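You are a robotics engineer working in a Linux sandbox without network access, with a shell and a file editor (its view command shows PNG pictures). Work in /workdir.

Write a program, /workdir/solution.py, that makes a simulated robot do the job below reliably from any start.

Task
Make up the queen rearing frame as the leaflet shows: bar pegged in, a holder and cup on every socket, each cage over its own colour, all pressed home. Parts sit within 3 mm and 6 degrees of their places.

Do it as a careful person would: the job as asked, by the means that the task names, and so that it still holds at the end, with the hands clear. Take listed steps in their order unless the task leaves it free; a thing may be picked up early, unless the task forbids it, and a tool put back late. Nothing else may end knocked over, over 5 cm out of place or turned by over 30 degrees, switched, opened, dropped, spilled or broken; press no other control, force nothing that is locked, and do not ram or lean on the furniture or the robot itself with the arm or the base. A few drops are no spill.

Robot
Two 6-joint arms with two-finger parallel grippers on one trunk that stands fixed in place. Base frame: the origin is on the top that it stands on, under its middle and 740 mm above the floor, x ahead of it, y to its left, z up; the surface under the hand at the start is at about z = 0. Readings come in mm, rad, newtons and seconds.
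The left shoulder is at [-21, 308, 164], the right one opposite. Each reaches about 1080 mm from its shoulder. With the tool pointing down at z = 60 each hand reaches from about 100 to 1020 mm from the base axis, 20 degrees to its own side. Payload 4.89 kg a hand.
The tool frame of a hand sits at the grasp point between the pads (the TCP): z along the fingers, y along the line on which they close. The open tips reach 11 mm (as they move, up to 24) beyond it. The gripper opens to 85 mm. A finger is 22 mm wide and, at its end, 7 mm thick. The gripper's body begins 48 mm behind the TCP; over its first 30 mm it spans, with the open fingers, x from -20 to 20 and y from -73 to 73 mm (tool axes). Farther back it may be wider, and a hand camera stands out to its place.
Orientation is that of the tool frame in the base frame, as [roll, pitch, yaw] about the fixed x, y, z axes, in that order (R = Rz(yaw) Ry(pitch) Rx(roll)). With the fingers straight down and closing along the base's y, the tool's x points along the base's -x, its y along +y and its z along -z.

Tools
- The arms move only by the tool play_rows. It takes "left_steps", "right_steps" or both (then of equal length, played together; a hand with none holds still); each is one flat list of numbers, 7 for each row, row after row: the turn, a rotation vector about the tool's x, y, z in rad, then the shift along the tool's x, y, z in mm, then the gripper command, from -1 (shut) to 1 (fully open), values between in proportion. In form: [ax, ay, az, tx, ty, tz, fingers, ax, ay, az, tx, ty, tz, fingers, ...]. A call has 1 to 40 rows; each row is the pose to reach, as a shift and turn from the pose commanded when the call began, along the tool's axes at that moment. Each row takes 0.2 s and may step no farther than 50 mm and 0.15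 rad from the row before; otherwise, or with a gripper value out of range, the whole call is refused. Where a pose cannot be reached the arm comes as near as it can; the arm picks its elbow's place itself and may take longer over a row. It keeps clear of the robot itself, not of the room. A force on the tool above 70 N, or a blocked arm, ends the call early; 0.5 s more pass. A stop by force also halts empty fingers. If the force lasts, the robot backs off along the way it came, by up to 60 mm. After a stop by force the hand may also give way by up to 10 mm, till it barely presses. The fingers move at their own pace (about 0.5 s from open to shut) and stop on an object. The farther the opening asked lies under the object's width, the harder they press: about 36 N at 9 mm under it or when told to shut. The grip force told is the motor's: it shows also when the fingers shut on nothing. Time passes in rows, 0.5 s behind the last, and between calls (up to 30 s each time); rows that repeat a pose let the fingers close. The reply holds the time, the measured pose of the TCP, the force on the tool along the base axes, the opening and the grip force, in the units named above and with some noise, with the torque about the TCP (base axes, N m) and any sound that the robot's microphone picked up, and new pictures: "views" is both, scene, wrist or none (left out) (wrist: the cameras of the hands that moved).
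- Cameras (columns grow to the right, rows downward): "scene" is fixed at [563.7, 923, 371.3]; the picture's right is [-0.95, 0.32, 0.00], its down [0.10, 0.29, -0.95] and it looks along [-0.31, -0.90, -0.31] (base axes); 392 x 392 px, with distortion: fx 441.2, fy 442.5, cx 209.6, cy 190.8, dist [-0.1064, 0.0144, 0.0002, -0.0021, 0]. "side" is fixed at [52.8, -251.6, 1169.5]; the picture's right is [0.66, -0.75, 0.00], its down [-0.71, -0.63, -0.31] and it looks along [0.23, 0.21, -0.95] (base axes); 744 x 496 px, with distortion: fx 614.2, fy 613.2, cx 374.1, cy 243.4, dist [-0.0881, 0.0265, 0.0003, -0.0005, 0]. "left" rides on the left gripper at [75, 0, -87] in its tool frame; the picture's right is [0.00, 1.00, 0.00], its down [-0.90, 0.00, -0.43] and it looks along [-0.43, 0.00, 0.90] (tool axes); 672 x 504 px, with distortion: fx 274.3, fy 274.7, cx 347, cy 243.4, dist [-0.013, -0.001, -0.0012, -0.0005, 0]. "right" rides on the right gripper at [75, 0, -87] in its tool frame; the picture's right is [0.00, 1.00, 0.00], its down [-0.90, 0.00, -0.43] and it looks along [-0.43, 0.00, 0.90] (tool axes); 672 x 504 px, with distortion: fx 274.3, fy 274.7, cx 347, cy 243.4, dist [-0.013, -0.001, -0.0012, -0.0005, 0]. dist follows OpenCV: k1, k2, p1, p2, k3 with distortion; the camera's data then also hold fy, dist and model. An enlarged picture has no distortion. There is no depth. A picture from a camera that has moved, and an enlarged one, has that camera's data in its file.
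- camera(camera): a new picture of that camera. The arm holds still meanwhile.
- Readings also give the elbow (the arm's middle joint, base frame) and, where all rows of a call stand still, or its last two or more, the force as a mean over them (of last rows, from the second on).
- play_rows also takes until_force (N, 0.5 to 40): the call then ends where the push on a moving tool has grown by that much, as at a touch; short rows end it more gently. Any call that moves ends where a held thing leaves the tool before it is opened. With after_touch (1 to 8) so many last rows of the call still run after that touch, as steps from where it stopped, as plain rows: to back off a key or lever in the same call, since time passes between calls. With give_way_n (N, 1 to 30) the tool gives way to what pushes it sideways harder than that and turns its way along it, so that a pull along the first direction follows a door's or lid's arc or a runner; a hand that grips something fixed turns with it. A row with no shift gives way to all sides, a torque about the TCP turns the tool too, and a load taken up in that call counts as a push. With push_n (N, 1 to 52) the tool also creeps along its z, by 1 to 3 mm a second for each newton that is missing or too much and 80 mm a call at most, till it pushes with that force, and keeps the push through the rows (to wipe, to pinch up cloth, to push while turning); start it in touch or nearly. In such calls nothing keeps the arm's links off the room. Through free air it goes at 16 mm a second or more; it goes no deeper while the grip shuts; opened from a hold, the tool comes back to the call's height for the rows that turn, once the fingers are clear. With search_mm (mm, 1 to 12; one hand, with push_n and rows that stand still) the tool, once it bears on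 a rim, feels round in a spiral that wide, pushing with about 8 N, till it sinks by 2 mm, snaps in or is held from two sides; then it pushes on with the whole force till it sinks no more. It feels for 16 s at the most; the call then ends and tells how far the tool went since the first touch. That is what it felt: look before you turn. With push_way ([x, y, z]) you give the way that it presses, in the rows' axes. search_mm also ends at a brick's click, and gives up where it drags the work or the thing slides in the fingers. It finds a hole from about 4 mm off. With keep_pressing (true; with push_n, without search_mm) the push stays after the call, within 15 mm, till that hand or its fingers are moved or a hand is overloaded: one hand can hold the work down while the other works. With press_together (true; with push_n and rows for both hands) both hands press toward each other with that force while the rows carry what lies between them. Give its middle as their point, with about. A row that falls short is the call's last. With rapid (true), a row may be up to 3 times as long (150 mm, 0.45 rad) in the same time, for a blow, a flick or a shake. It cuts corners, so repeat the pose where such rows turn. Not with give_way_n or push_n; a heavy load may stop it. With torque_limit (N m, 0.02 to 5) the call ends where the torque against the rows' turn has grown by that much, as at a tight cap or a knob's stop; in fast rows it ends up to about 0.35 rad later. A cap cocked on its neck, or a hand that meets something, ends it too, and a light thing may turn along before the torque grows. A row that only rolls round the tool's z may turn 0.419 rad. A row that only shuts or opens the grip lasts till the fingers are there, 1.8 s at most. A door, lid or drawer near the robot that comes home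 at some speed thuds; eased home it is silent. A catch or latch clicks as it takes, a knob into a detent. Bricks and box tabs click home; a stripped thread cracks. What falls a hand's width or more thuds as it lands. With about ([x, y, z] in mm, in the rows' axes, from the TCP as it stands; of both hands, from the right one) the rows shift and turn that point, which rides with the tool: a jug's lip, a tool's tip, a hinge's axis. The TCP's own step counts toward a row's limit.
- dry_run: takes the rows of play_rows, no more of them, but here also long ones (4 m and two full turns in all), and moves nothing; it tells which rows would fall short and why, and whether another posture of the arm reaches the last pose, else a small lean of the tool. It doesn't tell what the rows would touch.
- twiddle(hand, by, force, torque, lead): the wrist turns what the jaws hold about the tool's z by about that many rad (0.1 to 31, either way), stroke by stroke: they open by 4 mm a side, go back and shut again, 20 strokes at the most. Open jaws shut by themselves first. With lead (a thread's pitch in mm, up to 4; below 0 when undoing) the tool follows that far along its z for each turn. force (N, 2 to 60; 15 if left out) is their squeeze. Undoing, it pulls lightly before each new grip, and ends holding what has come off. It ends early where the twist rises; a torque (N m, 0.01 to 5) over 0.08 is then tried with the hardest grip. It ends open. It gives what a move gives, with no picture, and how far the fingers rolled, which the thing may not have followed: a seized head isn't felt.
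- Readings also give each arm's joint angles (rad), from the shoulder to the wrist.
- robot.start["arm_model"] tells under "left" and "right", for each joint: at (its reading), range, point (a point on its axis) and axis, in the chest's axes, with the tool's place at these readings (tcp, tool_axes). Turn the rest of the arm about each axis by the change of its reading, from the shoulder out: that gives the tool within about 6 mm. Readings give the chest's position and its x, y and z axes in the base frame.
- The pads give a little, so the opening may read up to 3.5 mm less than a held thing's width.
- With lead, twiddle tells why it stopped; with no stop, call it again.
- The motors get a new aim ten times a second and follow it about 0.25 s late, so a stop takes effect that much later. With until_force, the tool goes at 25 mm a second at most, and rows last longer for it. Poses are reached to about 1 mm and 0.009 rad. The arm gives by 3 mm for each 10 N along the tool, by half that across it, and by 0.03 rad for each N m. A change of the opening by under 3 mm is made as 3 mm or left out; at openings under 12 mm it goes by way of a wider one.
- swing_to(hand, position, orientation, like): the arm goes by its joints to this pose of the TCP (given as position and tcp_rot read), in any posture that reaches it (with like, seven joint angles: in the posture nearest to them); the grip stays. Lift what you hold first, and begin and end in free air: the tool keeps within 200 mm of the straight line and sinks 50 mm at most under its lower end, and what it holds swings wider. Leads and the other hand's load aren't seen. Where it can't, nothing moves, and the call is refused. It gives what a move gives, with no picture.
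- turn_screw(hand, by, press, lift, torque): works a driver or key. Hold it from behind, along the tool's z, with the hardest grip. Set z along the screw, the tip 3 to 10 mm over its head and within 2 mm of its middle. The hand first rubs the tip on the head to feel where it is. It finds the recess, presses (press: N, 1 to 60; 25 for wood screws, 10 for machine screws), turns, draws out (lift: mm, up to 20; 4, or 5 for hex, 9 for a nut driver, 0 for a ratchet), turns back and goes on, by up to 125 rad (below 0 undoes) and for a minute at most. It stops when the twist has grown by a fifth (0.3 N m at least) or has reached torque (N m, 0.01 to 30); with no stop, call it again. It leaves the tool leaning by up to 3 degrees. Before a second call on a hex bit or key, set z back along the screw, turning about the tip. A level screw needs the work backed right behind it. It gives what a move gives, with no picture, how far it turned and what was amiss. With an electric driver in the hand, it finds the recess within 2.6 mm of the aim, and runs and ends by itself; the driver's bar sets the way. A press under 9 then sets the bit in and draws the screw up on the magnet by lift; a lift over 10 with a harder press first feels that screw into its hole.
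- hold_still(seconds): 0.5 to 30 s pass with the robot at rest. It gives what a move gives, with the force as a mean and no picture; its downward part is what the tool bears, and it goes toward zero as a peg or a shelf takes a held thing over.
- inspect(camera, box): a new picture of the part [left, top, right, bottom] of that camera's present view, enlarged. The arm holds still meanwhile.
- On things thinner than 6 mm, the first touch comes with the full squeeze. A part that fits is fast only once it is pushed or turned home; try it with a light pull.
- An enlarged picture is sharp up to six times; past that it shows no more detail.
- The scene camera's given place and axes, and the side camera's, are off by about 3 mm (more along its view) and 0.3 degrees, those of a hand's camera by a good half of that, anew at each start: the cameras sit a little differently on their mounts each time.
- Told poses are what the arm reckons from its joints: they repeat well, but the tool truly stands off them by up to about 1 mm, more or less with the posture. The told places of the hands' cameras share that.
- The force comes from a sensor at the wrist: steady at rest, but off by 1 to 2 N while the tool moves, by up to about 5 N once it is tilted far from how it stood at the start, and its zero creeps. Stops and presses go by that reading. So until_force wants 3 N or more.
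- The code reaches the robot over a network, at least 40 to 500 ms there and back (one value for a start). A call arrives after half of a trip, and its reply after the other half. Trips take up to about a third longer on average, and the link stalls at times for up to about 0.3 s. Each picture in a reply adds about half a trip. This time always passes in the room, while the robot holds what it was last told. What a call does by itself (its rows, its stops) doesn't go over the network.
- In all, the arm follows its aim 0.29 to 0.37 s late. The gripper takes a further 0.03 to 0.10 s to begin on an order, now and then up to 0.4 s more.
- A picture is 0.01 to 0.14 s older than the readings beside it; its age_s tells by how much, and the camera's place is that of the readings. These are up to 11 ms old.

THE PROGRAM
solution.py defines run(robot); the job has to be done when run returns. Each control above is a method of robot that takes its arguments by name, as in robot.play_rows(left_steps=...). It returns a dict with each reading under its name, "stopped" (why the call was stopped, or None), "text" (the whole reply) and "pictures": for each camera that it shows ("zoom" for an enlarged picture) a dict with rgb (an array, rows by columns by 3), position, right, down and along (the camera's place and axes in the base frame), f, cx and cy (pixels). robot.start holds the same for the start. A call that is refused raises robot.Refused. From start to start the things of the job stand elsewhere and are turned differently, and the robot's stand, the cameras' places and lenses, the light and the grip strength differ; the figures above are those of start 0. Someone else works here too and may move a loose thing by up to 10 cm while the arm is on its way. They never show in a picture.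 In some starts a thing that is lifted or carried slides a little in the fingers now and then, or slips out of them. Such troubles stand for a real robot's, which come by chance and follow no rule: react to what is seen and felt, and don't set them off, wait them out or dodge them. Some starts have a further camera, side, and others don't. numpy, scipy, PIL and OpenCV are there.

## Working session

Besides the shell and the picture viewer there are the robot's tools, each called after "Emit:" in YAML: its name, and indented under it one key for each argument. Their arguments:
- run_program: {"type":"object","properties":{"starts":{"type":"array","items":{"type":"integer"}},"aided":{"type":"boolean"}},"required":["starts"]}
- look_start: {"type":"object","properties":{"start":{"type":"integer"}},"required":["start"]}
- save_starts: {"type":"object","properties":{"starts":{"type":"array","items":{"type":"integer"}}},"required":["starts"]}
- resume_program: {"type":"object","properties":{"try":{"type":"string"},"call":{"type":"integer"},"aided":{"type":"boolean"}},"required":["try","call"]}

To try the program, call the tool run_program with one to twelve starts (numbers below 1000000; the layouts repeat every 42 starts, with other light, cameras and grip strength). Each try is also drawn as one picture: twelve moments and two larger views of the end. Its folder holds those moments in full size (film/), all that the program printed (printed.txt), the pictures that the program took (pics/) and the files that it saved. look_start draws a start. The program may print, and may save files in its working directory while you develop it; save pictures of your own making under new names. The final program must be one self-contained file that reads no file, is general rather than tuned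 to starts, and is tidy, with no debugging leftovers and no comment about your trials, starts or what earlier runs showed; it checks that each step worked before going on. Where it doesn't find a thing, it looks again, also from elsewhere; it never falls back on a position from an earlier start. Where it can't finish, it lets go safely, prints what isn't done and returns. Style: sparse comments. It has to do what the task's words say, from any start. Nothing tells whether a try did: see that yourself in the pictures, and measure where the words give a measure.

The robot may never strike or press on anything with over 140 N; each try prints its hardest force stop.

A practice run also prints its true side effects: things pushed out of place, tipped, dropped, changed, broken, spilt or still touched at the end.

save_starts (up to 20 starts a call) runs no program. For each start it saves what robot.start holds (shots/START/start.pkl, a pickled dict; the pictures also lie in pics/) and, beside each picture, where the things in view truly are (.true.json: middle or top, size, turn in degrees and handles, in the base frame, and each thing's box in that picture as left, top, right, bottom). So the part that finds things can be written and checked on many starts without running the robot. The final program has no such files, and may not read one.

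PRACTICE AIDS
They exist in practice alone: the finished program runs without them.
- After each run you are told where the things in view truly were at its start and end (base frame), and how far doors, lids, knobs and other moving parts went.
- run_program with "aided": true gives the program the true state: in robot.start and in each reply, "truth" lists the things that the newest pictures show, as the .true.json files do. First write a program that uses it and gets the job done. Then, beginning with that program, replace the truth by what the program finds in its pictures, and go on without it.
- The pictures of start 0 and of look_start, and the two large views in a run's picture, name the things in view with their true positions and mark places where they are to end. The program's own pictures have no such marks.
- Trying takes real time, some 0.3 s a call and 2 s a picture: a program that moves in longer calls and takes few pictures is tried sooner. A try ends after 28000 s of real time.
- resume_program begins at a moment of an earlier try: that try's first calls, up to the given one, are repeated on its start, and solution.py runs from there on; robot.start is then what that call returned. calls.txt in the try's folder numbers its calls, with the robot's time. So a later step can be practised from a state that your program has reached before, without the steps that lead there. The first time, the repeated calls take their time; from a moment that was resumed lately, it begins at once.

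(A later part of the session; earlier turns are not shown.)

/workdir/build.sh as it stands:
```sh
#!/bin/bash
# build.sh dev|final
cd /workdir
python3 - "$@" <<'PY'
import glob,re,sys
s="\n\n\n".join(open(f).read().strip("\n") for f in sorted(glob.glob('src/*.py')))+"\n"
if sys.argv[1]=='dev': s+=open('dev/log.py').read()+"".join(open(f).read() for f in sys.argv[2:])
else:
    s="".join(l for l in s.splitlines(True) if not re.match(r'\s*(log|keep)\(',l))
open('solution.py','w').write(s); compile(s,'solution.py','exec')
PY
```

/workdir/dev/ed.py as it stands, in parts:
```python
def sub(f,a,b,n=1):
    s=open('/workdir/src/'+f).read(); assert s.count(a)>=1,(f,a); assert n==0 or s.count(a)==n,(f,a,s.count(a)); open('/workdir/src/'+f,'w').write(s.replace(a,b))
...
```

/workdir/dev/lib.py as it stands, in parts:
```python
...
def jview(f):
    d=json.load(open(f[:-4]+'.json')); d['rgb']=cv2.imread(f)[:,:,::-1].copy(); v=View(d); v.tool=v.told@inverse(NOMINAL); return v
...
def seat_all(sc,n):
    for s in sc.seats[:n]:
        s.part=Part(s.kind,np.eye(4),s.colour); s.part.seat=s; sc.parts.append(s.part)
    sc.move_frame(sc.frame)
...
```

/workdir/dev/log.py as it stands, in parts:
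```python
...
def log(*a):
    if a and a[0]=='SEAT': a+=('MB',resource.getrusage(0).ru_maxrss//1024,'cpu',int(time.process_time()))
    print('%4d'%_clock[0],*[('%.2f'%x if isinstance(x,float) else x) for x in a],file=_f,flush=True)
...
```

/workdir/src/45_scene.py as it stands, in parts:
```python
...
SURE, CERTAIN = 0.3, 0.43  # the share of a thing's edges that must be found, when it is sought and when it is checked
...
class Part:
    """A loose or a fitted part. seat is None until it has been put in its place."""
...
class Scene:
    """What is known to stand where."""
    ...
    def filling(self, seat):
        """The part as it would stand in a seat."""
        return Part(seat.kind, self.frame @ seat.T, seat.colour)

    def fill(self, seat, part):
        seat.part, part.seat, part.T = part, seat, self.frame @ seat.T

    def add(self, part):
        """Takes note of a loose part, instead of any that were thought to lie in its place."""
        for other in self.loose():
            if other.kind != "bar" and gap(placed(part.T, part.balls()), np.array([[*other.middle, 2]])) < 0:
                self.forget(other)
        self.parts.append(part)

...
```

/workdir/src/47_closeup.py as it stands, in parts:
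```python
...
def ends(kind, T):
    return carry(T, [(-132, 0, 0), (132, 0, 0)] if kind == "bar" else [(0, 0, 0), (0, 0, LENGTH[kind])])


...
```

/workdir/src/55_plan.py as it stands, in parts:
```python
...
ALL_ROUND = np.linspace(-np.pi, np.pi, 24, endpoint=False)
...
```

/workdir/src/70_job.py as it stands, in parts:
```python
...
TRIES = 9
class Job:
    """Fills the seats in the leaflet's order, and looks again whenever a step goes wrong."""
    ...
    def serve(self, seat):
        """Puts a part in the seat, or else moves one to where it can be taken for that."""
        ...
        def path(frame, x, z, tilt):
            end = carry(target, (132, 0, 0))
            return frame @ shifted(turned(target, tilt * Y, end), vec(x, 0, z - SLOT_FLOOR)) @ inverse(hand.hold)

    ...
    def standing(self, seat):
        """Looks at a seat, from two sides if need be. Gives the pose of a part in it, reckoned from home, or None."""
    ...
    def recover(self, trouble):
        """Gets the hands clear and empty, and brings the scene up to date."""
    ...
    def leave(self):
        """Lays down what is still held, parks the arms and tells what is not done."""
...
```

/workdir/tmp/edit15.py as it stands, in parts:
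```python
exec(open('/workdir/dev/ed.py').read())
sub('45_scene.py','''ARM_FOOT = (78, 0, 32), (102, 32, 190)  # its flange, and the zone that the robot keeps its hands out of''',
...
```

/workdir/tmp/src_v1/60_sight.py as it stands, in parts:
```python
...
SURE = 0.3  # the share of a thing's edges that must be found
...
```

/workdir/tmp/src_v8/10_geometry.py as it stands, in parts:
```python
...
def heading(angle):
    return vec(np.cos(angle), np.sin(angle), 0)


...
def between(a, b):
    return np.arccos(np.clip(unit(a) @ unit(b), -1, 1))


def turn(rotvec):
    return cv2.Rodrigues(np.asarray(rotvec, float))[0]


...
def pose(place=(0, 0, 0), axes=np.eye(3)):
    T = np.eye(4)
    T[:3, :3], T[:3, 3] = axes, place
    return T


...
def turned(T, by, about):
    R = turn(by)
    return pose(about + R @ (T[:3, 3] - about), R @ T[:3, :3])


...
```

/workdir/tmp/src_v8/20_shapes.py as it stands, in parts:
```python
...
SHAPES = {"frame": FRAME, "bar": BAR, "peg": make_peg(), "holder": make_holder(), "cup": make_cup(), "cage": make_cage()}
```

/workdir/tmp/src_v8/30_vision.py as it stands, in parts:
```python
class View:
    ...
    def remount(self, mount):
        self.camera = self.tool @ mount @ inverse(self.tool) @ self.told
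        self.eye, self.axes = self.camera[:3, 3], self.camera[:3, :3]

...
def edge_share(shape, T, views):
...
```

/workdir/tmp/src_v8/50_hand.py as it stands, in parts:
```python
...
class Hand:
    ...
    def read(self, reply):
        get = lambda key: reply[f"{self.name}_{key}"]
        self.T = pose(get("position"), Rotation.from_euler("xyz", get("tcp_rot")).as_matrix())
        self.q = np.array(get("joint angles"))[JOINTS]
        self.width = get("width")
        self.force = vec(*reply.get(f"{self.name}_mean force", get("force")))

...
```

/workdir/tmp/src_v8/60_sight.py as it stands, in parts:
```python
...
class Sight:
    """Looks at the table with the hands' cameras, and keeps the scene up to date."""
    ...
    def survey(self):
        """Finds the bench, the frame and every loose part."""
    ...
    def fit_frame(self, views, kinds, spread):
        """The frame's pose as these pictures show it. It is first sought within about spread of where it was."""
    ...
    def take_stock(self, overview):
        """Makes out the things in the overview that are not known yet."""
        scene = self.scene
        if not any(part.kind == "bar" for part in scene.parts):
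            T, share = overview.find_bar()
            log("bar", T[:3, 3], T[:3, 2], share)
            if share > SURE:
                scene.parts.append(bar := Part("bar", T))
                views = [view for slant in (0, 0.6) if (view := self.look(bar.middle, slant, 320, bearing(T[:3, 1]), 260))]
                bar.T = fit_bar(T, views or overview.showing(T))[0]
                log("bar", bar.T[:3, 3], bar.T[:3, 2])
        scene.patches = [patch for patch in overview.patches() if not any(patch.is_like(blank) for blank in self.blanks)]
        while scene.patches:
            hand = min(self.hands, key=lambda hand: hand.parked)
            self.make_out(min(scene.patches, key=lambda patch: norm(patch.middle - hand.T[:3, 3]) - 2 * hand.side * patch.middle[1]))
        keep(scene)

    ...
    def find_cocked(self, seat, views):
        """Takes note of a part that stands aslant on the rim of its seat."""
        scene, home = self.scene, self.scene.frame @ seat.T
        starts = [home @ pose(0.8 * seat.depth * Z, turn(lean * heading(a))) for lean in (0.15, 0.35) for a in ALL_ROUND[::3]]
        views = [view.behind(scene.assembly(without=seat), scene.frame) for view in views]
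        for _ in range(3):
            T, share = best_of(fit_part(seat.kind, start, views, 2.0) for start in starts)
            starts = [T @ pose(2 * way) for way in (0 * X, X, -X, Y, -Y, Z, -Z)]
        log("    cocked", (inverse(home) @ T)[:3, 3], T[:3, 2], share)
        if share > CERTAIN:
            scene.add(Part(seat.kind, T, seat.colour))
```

```bash
cd /workdir && grep -l "cocked" runs/*/log.txt 2>/dev/null | while read f; do echo $f; grep "cocked" $f | head -4; done | head -60; sed -n 1,30p src/47_closeup.py; grep -n "def polish" -A14 src/47_closeup.py
```

```text
runs/054_start109/log.txt
1058     cocked [ 0.2 -0.1  5. ] [-0.   0.3  0.9] 0.63
def laid(kind, axes):
    """The pose of a part with these axes that has its middle over the origin and its lowest point at z = 0."""
    return pose(-axes[:, 2] * (1, 1, 0) * LENGTH.get(kind, 0) / 2 - (np.vstack(SHAPES[kind].hulls) @ axes[2]).min() * Z, axes)


def resting_poses(kind):
    """The ways that a part may lie or stand."""
    tilts = {"peg": (90, 72), "holder": (0, 50, 70, 90, 112, 180), "cup": (0, 70, 90, 180), "cage": (0, 79, 90, 101, 180)}[kind]
    for tilt in np.radians(tilts):
        for yaw in np.linspace(0, 2 * np.pi, 36 if LENGTH[kind] > 30 else 20, endpoint=False) if np.sin(tilt) > 0.1 else [0]:
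            yield laid(kind, turn(yaw * Z) @ turn(tilt * Y))


def ends(kind, T):
    return carry(T, [(-132, 0, 0), (132, 0, 0)] if kind == "bar" else [(0, 0, 0), (0, 0, LENGTH[kind])])


def lookalikes(kind, T):
    """A cage's mesh makes it look much the same one row further along."""
    return [T @ pose(by * Z) for by in (-7, 6) if kind == "cage"]


def part_slack(kind, T, shift, angle):
    turns = [angle * T[:3, 0], angle * T[:3, 1]] + ([angle * T[:3, 2]] if kind in ("peg", "bar") else [])
    return slack_of(np.eye(3) * shift, turns)


def fit_part(kind, T, views, start=1.5, shift=(3, 3, 2), angle=0.15):
    return fit_edges(SHAPES[kind], T, views, part_slack(kind, T, shift, angle), start)
```

```bash
cd /workdir && rm -rf tmp/src_v9 && cp -r src tmp/src_v9 && python3 - <<'E'
exec(open('/workdir/dev/ed.py').read())
sub('src/60_sight.py','''        starts = [home @ pose(0.8 * seat.depth * Z, turn(lean * heading(a))) for lean in (0.15, 0.35) for a in ALL_ROUND[::3]]
''','''        leans = [turn(lean * heading(a)) for lean in (0.12, 0.24, 0.36) for a in ALL_ROUND[::2]]
        starts = [home @ pose(out * seat.depth * Z, lean) for out in (0.5, 0.8, 1) for lean in leans]
''')
sub('src/60_sight.py','''            starts = [T @ pose(2 * way) for way in (0 * X, X, -X, Y, -Y, Z, -Z)]
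''','''            starts = [T @ pose(2 * way) for way in (0 * X, X, -X, Y, -Y, Z, -Z)]
            starts += [turned(T, 0.1 * way, end) for way in (X, -X, Y, -Y) for end in ends(seat.kind, T)]
''')
E
grep -n "^ALL_ROUND" src/*.py
cat > tmp/t62.py <<'E'
import sys,time; sys.path.insert(0,'/workdir/dev')
from lib import *
import lib
lib.log=lambda *a: print(*a) if 'cocked' in a[0] else None
run='runs/060_start232/pics/'
mounts=pickle.load(open('tmp/m232.pkl','rb')); rng=np.random.default_rng(1)
for pair in (557,561),(667,670):
  for k in range(4):
    vs=[jview(f'{run}{n}_zoom.png') for n in pair]
    m=pose(rng.normal(0,0.15,3)*(k>0))@mounts[0]
    for v in vs: v.remount(m)
    sc=Scene(); sc.frame=pose((346,-88,0),turn(np.radians(-179)*Z)); seat_all(sc,6); si=Sight(sc,[])
    for v in vs: si.fit_frame([v],['frame','bar'],2.1)
    t=time.time(); si.find_cocked(sc.seats[6],vs); 
  print('time',time.time()-t,'; empty seats:')
  for i in 7,10,15: print(sc.seats[i].name,end=''); si.find_cocked(sc.seats[i],vs)
E
python3 tmp/t62.py; grep -n -B8 "cocked" runs/054_start109/log.txt
```

```text
src/55_plan.py:8:ALL_ROUND = np.linspace(-np.pi, np.pi, 24, endpoint=False)
    cocked [ 0.07 -1.93  6.97] [-0.12 -0.35  0.93] 0.4244754941590763
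    cocked [ 0.16 -1.65  7.1 ] [-0.11 -0.34  0.93] 0.40792997175103457
    cocked [-0.17 -1.69  6.97] [-0.13 -0.34  0.93] 0.41561064907854195
    cocked [ 0.07 -1.95  6.88] [-0.12 -0.35  0.93] 0.4259792108040863
time 2.01138973236084 ; empty seats:
the holder on white    cocked [-1.45 -0.38  4.78] [-0.42  0.02  0.91] 0.24261019639626336
the cup on red    cocked [-0.76 -2.08  7.68] [ 0.01 -0.59  0.81] 0.46648699146104655
the cage on red    cocked [ 4.22  7.19 23.49] [0.21 0.16 0.96] 0.19119464814534284
    cocked [-0.1   0.08  3.85] [-0.09 -0.24  0.97] 0.7171844423919046
    cocked [-0.12  0.02  3.73] [-0.09 -0.24  0.97] 0.7120330793284121
    cocked [-0.09  0.16  4.04] [-0.09 -0.24  0.97] 0.743454487016751
    cocked [-0.1   0.11  3.81] [-0.09 -0.24  0.97] 0.5455344117842135
time 1.9453048706054688 ; empty seats:
the holder on white    cocked [-0.59  0.21  2.14] [-0.03  0.12  0.99] 0.23707459628399957
the cup on red    cocked [-0.27 -0.67  5.96] [-0.   -0.58  0.81] 0.46954509190897825
the cage on red    cocked [ 5.03  6.46 23.35] [0.29 0.17 0.94] 0.2160610427923718
3-1037     frame [ 0.8 -0.   0.2] -0.06 0.72
4-1037     stands [-0.2 -0.4 -1.4] [-0.3 -0.1  0. ] 0.25
5-1049         view 1 look call 6
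6-1049     frame [-0.1 -0.3 -0.1] 0.15 0.67
7-1049     stands [ 0.2 -0.2 -0.1] [-0.6 -0.2  0. ] 0.29
8-1058         view 2 look call 9
9-1058     frame [ 0.1 -0.2 -0.1] -0.15 0.64
10-1058     stands [ 0.7 -0.   7.8] [-0.1 -0.4  0. ] 0.16
11:1058     cocked [ 0.2 -0.1  5. ] [-0.   0.3  0.9] 0.63Traceback (most recent call last):
  File "<stdin>", line 2, in <module>
  File "<string>", line 2, in sub
FileNotFoundError: [Errno 2] No such file or directory: '/workdir/src/src/60_sight.py'
```

```bash
cd /workdir && python3 - <<'E'
exec(open('/workdir/dev/ed.py').read())
sub('60_sight.py','''        starts = [home @ pose(0.8 * seat.depth * Z, turn(lean * heading(a))) for lean in (0.15, 0.35) for a in ALL_ROUND[::3]]
''','''        leans = [turn(lean * heading(a)) for lean in (0.12, 0.24, 0.36) for a in ALL_ROUND[::2]]
        starts = [home @ pose(out * seat.depth * Z, lean) for out in (0.5, 0.8, 1) for lean in leans]
''')
sub('60_sight.py','''            starts = [T @ pose(2 * way) for way in (0 * X, X, -X, Y, -Y, Z, -Z)]
''','''            starts = [T @ pose(2 * way) for way in (0 * X, X, -X, Y, -Y, Z, -Z)]
            starts += [turned(T, 0.1 * way, end) for way in (X, -X, Y, -Y) for end in ends(seat.kind, T)]
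''')
E
python3 tmp/t62.py; cat src/45_scene.py | sed -n 1,150p
```

```text
    cocked [-0.    0.21  6.77] [-0.12 -0.26  0.96] 0.7379201367350426
    cocked [-0.15  0.38  7.01] [-0.13 -0.26  0.96] 0.621250833974511
    cocked [-0.06  0.28  6.85] [-0.12 -0.26  0.96] 0.6676889068327307
    cocked [-0.01  0.19  6.67] [-0.12 -0.26  0.96] 0.7357645179153781
time 8.362492322921753 ; empty seats:
the holder on white    cocked [-1.41 -0.62  4.65] [-0.42  0.01  0.91] 0.2449383700778157
the cup on red    cocked [-2.7  -1.2   7.06] [ 0.   -0.59  0.81] 0.4835723649233448
the cage on red    cocked [-2.11 -9.71 34.95] [ 0.01 -0.59  0.81] 0.3685354676531464
    cocked [-0.1   0.08  3.85] [-0.09 -0.24  0.97] 0.7180602135784777
    cocked [-0.12  0.02  3.73] [-0.09 -0.24  0.97] 0.7126598411235192
    cocked [-0.09  0.16  4.04] [-0.09 -0.24  0.97] 0.7434235415250448
    cocked [-0.12  0.1   3.82] [-0.09 -0.24  0.97] 0.5467015223285917
time 8.42330551147461 ; empty seats:
the holder on white    cocked [-0.73  1.11  3.31] [-0.06  0.26  0.96] 0.21119484355986104
the cup on red    cocked [-2.61 -1.31  6.47] [-0.   -0.58  0.81] 0.507623123856437
the cage on red    cocked [ 0.91  0.53 31.69] [ 0.26 -0.43  0.86] 0.2692047636192442
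LENGTH = {"peg": 59.0, "holder": 21.0, "cup": 17.0, "cage": 68.0}
RADIUS = {"peg": 7.0, "holder": 8.0, "cup": 6.0, "cage": 11.8}
# What a patch of each colour may be, and the least area that it has then.
TINTS = {"blue": (["cage"], 350), "green": (["cage"], 350), "red": (["cage"], 350), "yellow": (["cage"], 350),
         "orange": (["cup", "peg"], 35), "white": (["holder", "cage"], 70)}
# Each part on a socket: the height of its lower end over the bar's underside, and how far it goes in.
STACK = ("holder", 15.2, 6.8), ("cup", 29.2, 7.0), ("cage", 15.0, 31.3)
FLIP = pose(axes=turn(np.pi * Z))
SURE, CERTAIN = 0.3, 0.43  # the share of a thing's edges that must be found, when it is sought and when it is checked
FLANGE, KEEP_OUT = 78, 102  # the radius of an arm's foot, and of the zone over it that the robot keeps its hands out of
TRUNK = [drum(np.eye(4), 55, 0, 90), block(np.eye(4), (-130, -45, 30), (93, 45, 107)),
         block(pose((0, 0, 60), turn(-0.25 * Y)), (-50, -45, 0), (50, 45, 900))]


class Seat:
    """A part's place on the frame. The part comes in from the way out, and meets its mate at depth from home."""

    def __init__(self, kind, name, T, out, depth, colour=None, needs=None):
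        self.kind, self.name, self.T, self.out, self.depth = kind, name, T, out, depth
        self.colour, self.needs, self.part, self.doubtful = colour, needs, None, False
        self.tries = self.stops = self.pinches = 0

    def is_deep(self, off):
        """Whether a part with this pose, reckoned from its home, is in far enough. Felt stops make up for some depth."""
        return off is not None and off[2, 3] < (1.2 + 0.7 * min(self.stops, 2) if self.kind == "peg" else 2.0)

    def is_home(self, off):
        return self.is_deep(off) and abs(bearing(off[:3, 0])) < 0.04 + 0.01 * min(self.pinches, 4)


def make_seats():
    """All places, in the leaflet's order."""
    bar = Seat("bar", "the bar", pose((0, 0, SLOT_FLOOR)), Z, POST_TOP - SLOT_FLOOR)
    pegs = [Seat("peg", f"the peg at the {name} end", pose((x, 41 - FRAME_HALF, HOLE_Z), axes_along(-Y, X)), -Y, 41, needs=bar)
            for name, x in (("white", -HOLE_X), ("blue", HOLE_X))]
    seats, under = [bar] + pegs, [bar] * len(SOCKETS)
    for kind, z, depth in STACK:
        under = [Seat(kind, f"the {kind} on {colour}", pose((x, 0, SLOT_FLOOR + z)), Z, depth, colour if kind == "cage" else None, below)
                 for colour, x, below in zip(COLOURS, SOCKETS, under)]
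        seats += under
    return seats


class Part:
    """A loose or a fitted part. seat is None until it has been put in its place."""

    def __init__(self, kind, T, colour=None):
        self.kind, self.T, self.colour, self.shape = kind, T, colour, SHAPES[kind]
        self.seat, self.troubles = None, 0

    def __str__(self):
        return f"{self.colour} cage" if self.colour else self.kind

    @property
    def middle(self):
        return carry(self.T, (0, 0, LENGTH.get(self.kind, 22) / 2))

    def solids(self):
        return solids_of(self.shape, self.T)

    def balls(self):
        if self.kind == "bar":
            return rod((-122, 0, 9), (122, 0, 9), 14, 15)
        return rod((0, 0, RADIUS[self.kind] / 2), (0, 0, LENGTH[self.kind] - RADIUS[self.kind] / 2), RADIUS[self.kind], 6)


class Patch:
    """A patch of colour on the table that has not been made out yet."""

    def __init__(self, tint, points):
        self.tint, self.points, self.middle = tint, points, points.mean(0)

    def is_like(self, other):
        return self.tint == other.tint and norm(self.middle - other.middle) < 8

    def solids(self):
        cells = np.unique(np.rint(self.points[:, :2] / 10), axis=0) * 10
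        return [drum(np.eye(4), 8, 0, 26 if self.tint in ("orange", "white") else 33, at) for at in cells]


def solids_of(shape, T):
    return [block(T, *box) for box in shape.boxes] + [drum(T, *barrel) for barrel in shape.barrels]


def ball_hull(ball):
    return ball[:3] + ball[3] * 1.1 * np.array([unit(vec(*p)) for p in itertools.product((-1, 0, 1), repeat=3) if any(p)])


def fit_bar(guess, views):
    """The bar's pose near a guess. If it does not seem to be upright, it is also sought on its sides."""
    fit = lambda starts: best_of(fit_edges(BAR, T, views, slack_of(8 * np.eye(3), 0.1 * np.eye(3)), 4.0) for T in starts)
    level = pose(carry(guess, (0, 0, 6)) * (1, 1, 0), turn(bearing(guess[:3, 0]) * Z))
    best = fit([guess] + [level @ pose((x, 0, z)) for x in (-4, 0, 4) for z in (0, MAT_TOP)])
    if best[1] < 0.55:
        sides = [pose((0, 6 * side, 14), turn(side * np.pi / 2 * X)) for side in (1, -1)]
        best = best_of([best, fit(level @ shifted(side, vec(x, y, 0)) for x in (-6, 0, 6) for y in (-8, -4, 0, 4, 8) for side in sides)])
    return best


class Scene:
    """What is known to stand where."""

    def __init__(self):
        self.bench = self.easel = self.frame = None
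        self.frame_shoved = np.zeros(3)
        self.bumps = []  # where the fingers have met something that was not seen
        self.mats, self.parts, self.patches, self.feet, self.seats = {}, [], [], [], make_seats()

    def move_frame(self, T):
        self.frame = T
        for seat in self.seats:
            if seat.part:
                seat.part.T = T @ seat.T

    def assembly(self, *kinds, without=None):
        """The frame with what stands on it as one shape, which has the edges of these kinds only."""
        shape = Shape(1.0)
        shape.mount(FRAME, (0, 0, 0), "frame" in kinds)
        for seat in self.seats:
            if seat.part and seat.kind != "peg" and seat is not without:
                shape.mount(seat.part.shape, seat.T[:3, 3], seat.kind in kinds)
        return shape

    def filling(self, seat):
        """The part as it would stand in a seat."""
        return Part(seat.kind, self.frame @ seat.T, seat.colour)

    def fill(self, seat, part):
        seat.part, part.seat, part.T = part, seat, self.frame @ seat.T

    def add(self, part):
        """Takes note of a loose part, instead of any that were thought to lie in its place."""
        for other in self.loose():
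            if other.kind != "bar" and gap(placed(part.T, part.balls()), np.array([[*other.middle, 2]])) < 0:
                self.forget(other)
        self.parts.append(part)

    def forget(self, part):
        self.parts = [other for other in self.parts if other is not part]
        if part.seat:
            part.seat.part = part.seat = None

    def loose(self):
        return [part for part in self.parts if part.seat is None]

    def obstacles(self, without=(), headroom=29):
        solids = TRUNK + self.bumps + [block(np.eye(4), (-2000, -2000, -200), (2000, 2000, -GRAZE))]
        solids += [drum(np.eye(4), *size, foot) for foot in self.feet for size in ((FLANGE, 0, headroom), (KEEP_OUT, headroom, 190))]
        if self.bench is None:
            return Obstacles(solids + [block(np.eye(4), (0, -800, 0), (900, 800, 90)), block(np.eye(4), (540, -400, 0), (900, 400, 240))])
```

```bash
cd /workdir && python3 - <<'E'
exec(open('/workdir/dev/ed.py').read())
sub('60_sight.py','''T[:3, 2], share)
        if share > CERTAIN:
            scene.add(Part(seat.kind, T, seat.colour))''','''T[:3, 2], share, [edge_share(SHAPES[seat.kind], T, [view]) for view in views])
        if share > CERTAIN and all(edge_share(SHAPES[seat.kind], T, [view]) > SURE for view in views):
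            scene.add(Part(seat.kind, T, seat.colour))''')
E
python3 tmp/t62.py | sed 's/np.float64//g; s/\(0\.[0-9][0-9]\)[0-9]*/\1/g'
```

```text
    cocked [-0.    0.21  6.77] [-0.12 -0.26  0.96] 0.73 [(0.76), (0.71)]
    cocked [-0.15  0.38  7.01] [-0.13 -0.26  0.96] 0.62 [(0.54), (0.69)]
    cocked [-0.06  0.28  6.85] [-0.12 -0.26  0.96] 0.66 [(0.62), (0.71)]
    cocked [-0.01  0.19  6.67] [-0.12 -0.26  0.96] 0.73 [(0.75), (0.71)]
time 8.694962501525879 ; empty seats:
the holder on white    cocked [-1.41 -0.62  4.65] [-0.42  0.01  0.91] 0.24 [(0.39), (0.11)]
the cup on red    cocked [-2.7  -1.2   7.06] [ 0.   -0.59  0.81] 0.48 [(0.52), (0.42)]
the cage on red    cocked [-2.11 -9.71 34.95] [ 0.01 -0.59  0.81] 0.36 [(0.69), (0.11)]
    cocked [-0.1   0.08  3.85] [-0.09 -0.24  0.97] 0.71 [(0.69), (0.73)]
    cocked [-0.12  0.02  3.73] [-0.09 -0.24  0.97] 0.71 [(0.69), (0.73)]
    cocked [-0.09  0.16  4.04] [-0.09 -0.24  0.97] 0.74 [(0.74), (0.74)]
    cocked [-0.12  0.1   3.82] [-0.09 -0.24  0.97] 0.54 [(0.32), (0.74)]
time 8.662931203842163 ; empty seats:
the holder on white    cocked [-0.73  1.11  3.31] [-0.06  0.26  0.96] 0.21 [(0.32), (0.11)]
the cup on red    cocked [-2.61 -1.31  6.47] [-0.   -0.58  0.81] 0.50 [(0.54), (0.44)]
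the cage on red    cocked [ 0.91  0.53 31.69] [ 0.26 -0.43  0.86] 0.26 [(0.28), (0.26)]
```

```bash
cd /workdir && python3 - <<'E'
exec(open('/workdir/dev/ed.py').read())
sub('60_sight.py','''        if share > CERTAIN and all(edge_share(SHAPES[seat.kind], T, [view]) > SURE for view in views):
''','''        if share > CERTAIN and between(T[:3, 2], Z) < 0.5:
''')
E
sed -n '/def find_cocked/,$p' src/60_sight.py
cat > dev/e50.py <<'E'


def fresh(robot,n):
    job=Job(robot); sc=job.scene; ts=job.sight.take_stock
    def first(ov):
        for s in sc.seats[:n]: p=sc.filling(s); sc.parts.append(p); sc.fill(s,p)
        job.sight.take_stock=ts; ts(ov)
    job.sight.take_stock=first; job.survey()
    return job
def run(robot):
    job=fresh(robot,6); S=job.scene.seats; S[6].doubtful=True
    def do(seats):
      for seat in seats:
        while not seat.part and seat.tries<TRIES:
            seat.tries+=1; log('SEAT',seat.name,seat.tries)
            try: job.serve(seat)
            except Setback as e: log('SETBACK',e); job.recover(e)
    def probe(seats):
        for seat in seats:
            n=len(job.scene.parts); log('PROBE',seat.name); r=job.standing(seat); log('RESULT',r is not None,len(job.scene.parts)-n); del job.scene.parts[n:]
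    do(S[6:7]); probe(S[7:8]); do(S[7:8]); probe(S[8:13]); do(S[8:11]); probe(S[13:16])
    job.leave()
E
./build.sh dev dev/e50.py; sed -n 515,545p runs/060_start232/calls.txt; ls runs/060_start232/pics/*.png | sed 's/.*\///' | sort -n | awk -F_ '$1<=561' | wc -l; grep -n "inspect\|camera" runs/060_start232/calls.txt | awk '{print NR, $0}' | sed -n 118,140p
```

```text
    def find_cocked(self, seat, views):
        """Takes note of a part that stands aslant on the rim of its seat."""
        scene, home = self.scene, self.scene.frame @ seat.T
        leans = [turn(lean * heading(a)) for lean in (0.12, 0.24, 0.36) for a in ALL_ROUND[::2]]
        starts = [home @ pose(out * seat.depth * Z, lean) for out in (0.5, 0.8, 1) for lean in leans]
        views = [view.behind(scene.assembly(without=seat), scene.frame) for view in views]
        for _ in range(3):
            T, share = best_of(fit_part(seat.kind, start, views, 2.0) for start in starts)
            starts = [T @ pose(2 * way) for way in (0 * X, X, -X, Y, -Y, Z, -Z)]
            starts += [turned(T, 0.1 * way, end) for way in (X, -X, Y, -Y) for end in ends(seat.kind, T)]
        log("    cocked", (inverse(home) @ T)[:3, 3], T[:3, 2], share, [edge_share(SHAPES[seat.kind], T, [view]) for view in views])
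        if share > CERTAIN and between(T[:3, 2], Z) < 0.5:
            scene.add(Part(seat.kind, T, seat.colour))
515 1017.0 s inspect
516 1020.3 s play_rows
517 1020.5 s inspect
518 1024.3 s play_rows
519 1024.5 s inspect
520 1027.3 s play_rows
521 1027.5 s inspect
522 1031.2 s play_rows
523 1031.4 s inspect
524 1036.7 s play_rows
525 1036.9 s inspect
526 1049.5 s play_rows
527 1051.2 s play_rows
528 1054.8 s play_rows
529 1055.1 s inspect
530 1058.2 s play_rows
531 1059.5 s play_rows
532 1060.7 s play_rows
533 1060.9 s inspect
534 1063.8 s play_rows
535 1065.1 s play_rows
536 1066.4 s play_rows
537 1068.1 s play_rows
538 1069.6 s play_rows
539 1071.5 s play_rows
540 1074.2 s play_rows
541 1076.8 s play_rows
542 1078.3 s play_rows
543 1080.0 s play_rows
544 1081.7 s play_rows
545 1083.4 s play_rows
134
118 430:430 854.5 s inspect
119 439:439 871.0 s inspect
120 440:440 871.3 s camera
121 444:444 878.6 s inspect
122 458:458 901.1 s inspect
123 471:471 930.0 s inspect
124 475:475 935.8 s inspect
125 483:483 951.8 s inspect
126 484:484 953.0 s camera
127 488:488 960.4 s inspect
128 502:502 984.0 s inspect
129 507:507 998.2 s inspect
130 510:510 1007.4 s inspect
131 512:512 1013.5 s inspect
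132 513:513 1013.9 s camera
133 515:515 1017.0 s inspect
134 517:517 1020.5 s inspect
135 519:519 1024.5 s inspect
136 521:521 1027.5 s inspect
137 523:523 1031.4 s inspect
138 525:525 1036.9 s inspect
139 529:529 1055.1 s inspect
140 533:533 1060.9 s inspect
```

Emit:
resume_program:
  try: "060_start232"
  call: 510

```text
start 232: the program ran to its end; ended at 2104 s after 468 calls; force stops 0; side effects: none; picture: runs/061_start232/film.png
truly, at the start (base frame, mm): rearing frame middle [347.0, -87.0, 41.0], turned -178.0 degrees; cell bar middle [480.0, 154.0, 19.0], turned -89.0 degrees; locking peg middle [536.0, 245.0, 7.0], turned -168.0 degrees; locking peg middle [415.0, 234.0, 15.0], turned -33.0 degrees; cell cup middle [477.0, -362.0, 17.0], turned 158.0 degrees; cell cup middle [398.0, -456.0, 17.0], turned -129.0 degrees; cell cup middle [385.0, -522.0, 9.0], turned 175.0 degrees; cell cup middle [469.0, -332.0, 17.0], turned -48.0 degrees; cell cup middle [433.0, -302.0, 17.0], turned 35.0 degrees; cup holder middle [257.0, 313.0, 16.0], turned -42.0 degrees; queen cage middle [383.0, -404.0, 20.0], turned -151.0 degrees; cup holder middle [85.0, 295.0, 8.0], turned 86.0 degrees; queen cage middle [528.0, -420.0, 19.0], turned 64.0 degrees; cup holder middle [118.0, 80.0, 8.0], turned 160.0 degrees; queen cage middle [445.0, -205.0, 16.0], turned 25.0 degrees; cup holder middle [165.0, 93.0, 8.0], turned 127.0 degrees
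truly, at the end (base frame, mm): rearing frame middle [346.0, -89.0, 41.0], turned -179.0 degrees; cell bar middle [347.0, -88.0, 61.0], turned -179.0 degrees; locking peg middle [224.0, -84.0, 66.0], turned -178.0 degrees; locking peg middle [469.0, -78.0, 66.0], turned -179.0 degrees; cell cup middle [346.0, -88.0, 88.0], turned 103.0 degrees; cell cup middle [398.0, -456.0, 17.0], turned -129.0 degrees; cell cup middle [385.0, -522.0, 9.0], turned 175.0 degrees; cell cup middle [302.0, -90.0, 88.0], turned 178.0 degrees; cell cup middle [259.0, -91.0, 88.0], turned 55.0 degrees; cup holder middle [435.0, -86.0, 76.0], turned 70.0 degrees; queen cage middle [383.0, -404.0, 20.0], turned -151.0 degrees; cup holder middle [347.0, -88.0, 76.0], turned 31.0 degrees; queen cage middle [528.0, -420.0, 19.0], turned 64.0 degrees; cup holder middle [259.0, -91.0, 76.0], turned 47.0 degrees; queen cage middle [445.0, -205.0, 16.0], turned 25.0 degrees; cup holder middle [303.0, -89.0, 76.0], turned 47.0 degrees
Not done: the cup on yellow, the cup on white, the cage on blue, the cage on green, the cage on red, the cage on yellow, the cage on white
```

```bash
cd /workdir && grep -E "SEAT|PROBE|RESULT|cocked|SETBACK" runs/061_start232/log.txt | sed 's/np.float64//g; s/\(0\.[0-9][0-9]\)[0-9]*/\1/g'; ls runs | tail -3
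```

```text
1258 SEAT the holder on yellow 1 MB 249 cpu 56
1271     cocked [-0.1  0.   6.2] [-0.1 -0.3  1. ] 0.68 [0.63, 0.71]
1395 PROBE the holder on white
1414     cocked [0.7 4.8 4.7] [ 0.  -0.2  1. ] 0.23 [0.17, 0.28]
1414 RESULT False 0
1414 SEAT the holder on white 1 MB 249 cpu 97
1520 SEAT the holder on white 2 MB 249 cpu 113
1595 PROBE the cup on blue
1616     cocked [-1.3  1.1  8.8] [-0.  -0.5  0.9] 0.29 [0.17, 0.43]
1616 RESULT False 0
1616 PROBE the cup on green
1641     cocked [-1.6 -0.8  5. ] [-0.1 -0.5  0.9] 0.25 [0.05, 0.49]
1641 RESULT False 0
1641 PROBE the cup on red
1667     cocked [-1.5 -0.4  5.7] [-0.1 -0.5  0.9] 0.24 [0.04, 0.50]
1667 RESULT False 0
1667 PROBE the cup on yellow
1693     cocked [-2.  -1.4  4.3] [-0.1 -0.5  0.9] 0.25 [0.05, 0.49]
1693 RESULT False 0
1693 PROBE the cup on white
1719     cocked [-1.8 -1.6  4.1] [-0.1 -0.5  0.9] 0.36 [0.26, 0.48]
1719 RESULT False 0
1719 SEAT the cup on blue 1 MB 249 cpu 174
1816 SEAT the cup on green 1 MB 249 cpu 181
1911 SEAT the cup on red 1 MB 249 cpu 189
1990 PROBE the cage on blue
2009     cocked [ 1.9  0.1 13.8] [-0.3 -0.   1. ] 0.13 [0.11, 0.13]
2009 RESULT False 0
2009 PROBE the cage on green
2044     cocked [-0.3 -1.4 15.3] [ 0.  -0.4  0.9] 0.15 [0.10, 0.22]
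2044 RESULT False 0
2044 PROBE the cage on red
2080     cocked [-0.2 -0.7 16.5] [ 0.  -0.4  0.9] 0.15 [0.11, 0.21]
2080 RESULT False 0
060_start232
060_start233
061_start232
```

```bash
cd /workdir && ./build.sh final && python3 dev/lint.py && cp solution.py tmp/final_v3.py && diff tmp/final_v2.py solution.py
```

```text
unused top ['run']
unused attrs set()
2396 lines; longest 140 over 140: 0
1970c1970,1971
<         starts = [home @ pose(0.8 * seat.depth * Z, turn(lean * heading(a))) for lean in (0.15, 0.35) for a in ALL_ROUND[::3]]
---
>         leans = [turn(lean * heading(a)) for lean in (0.12, 0.24, 0.36) for a in ALL_ROUND[::2]]
>         starts = [home @ pose(out * seat.depth * Z, lean) for out in (0.5, 0.8, 1) for lean in leans]
1975c1976,1977
<         if share > CERTAIN:
---
>             starts += [turned(T, 0.1 * way, end) for way in (X, -X, Y, -Y) for end in ends(seat.kind, T)]
>         if share > CERTAIN and between(T[:3, 2], Z) < 0.5:
```

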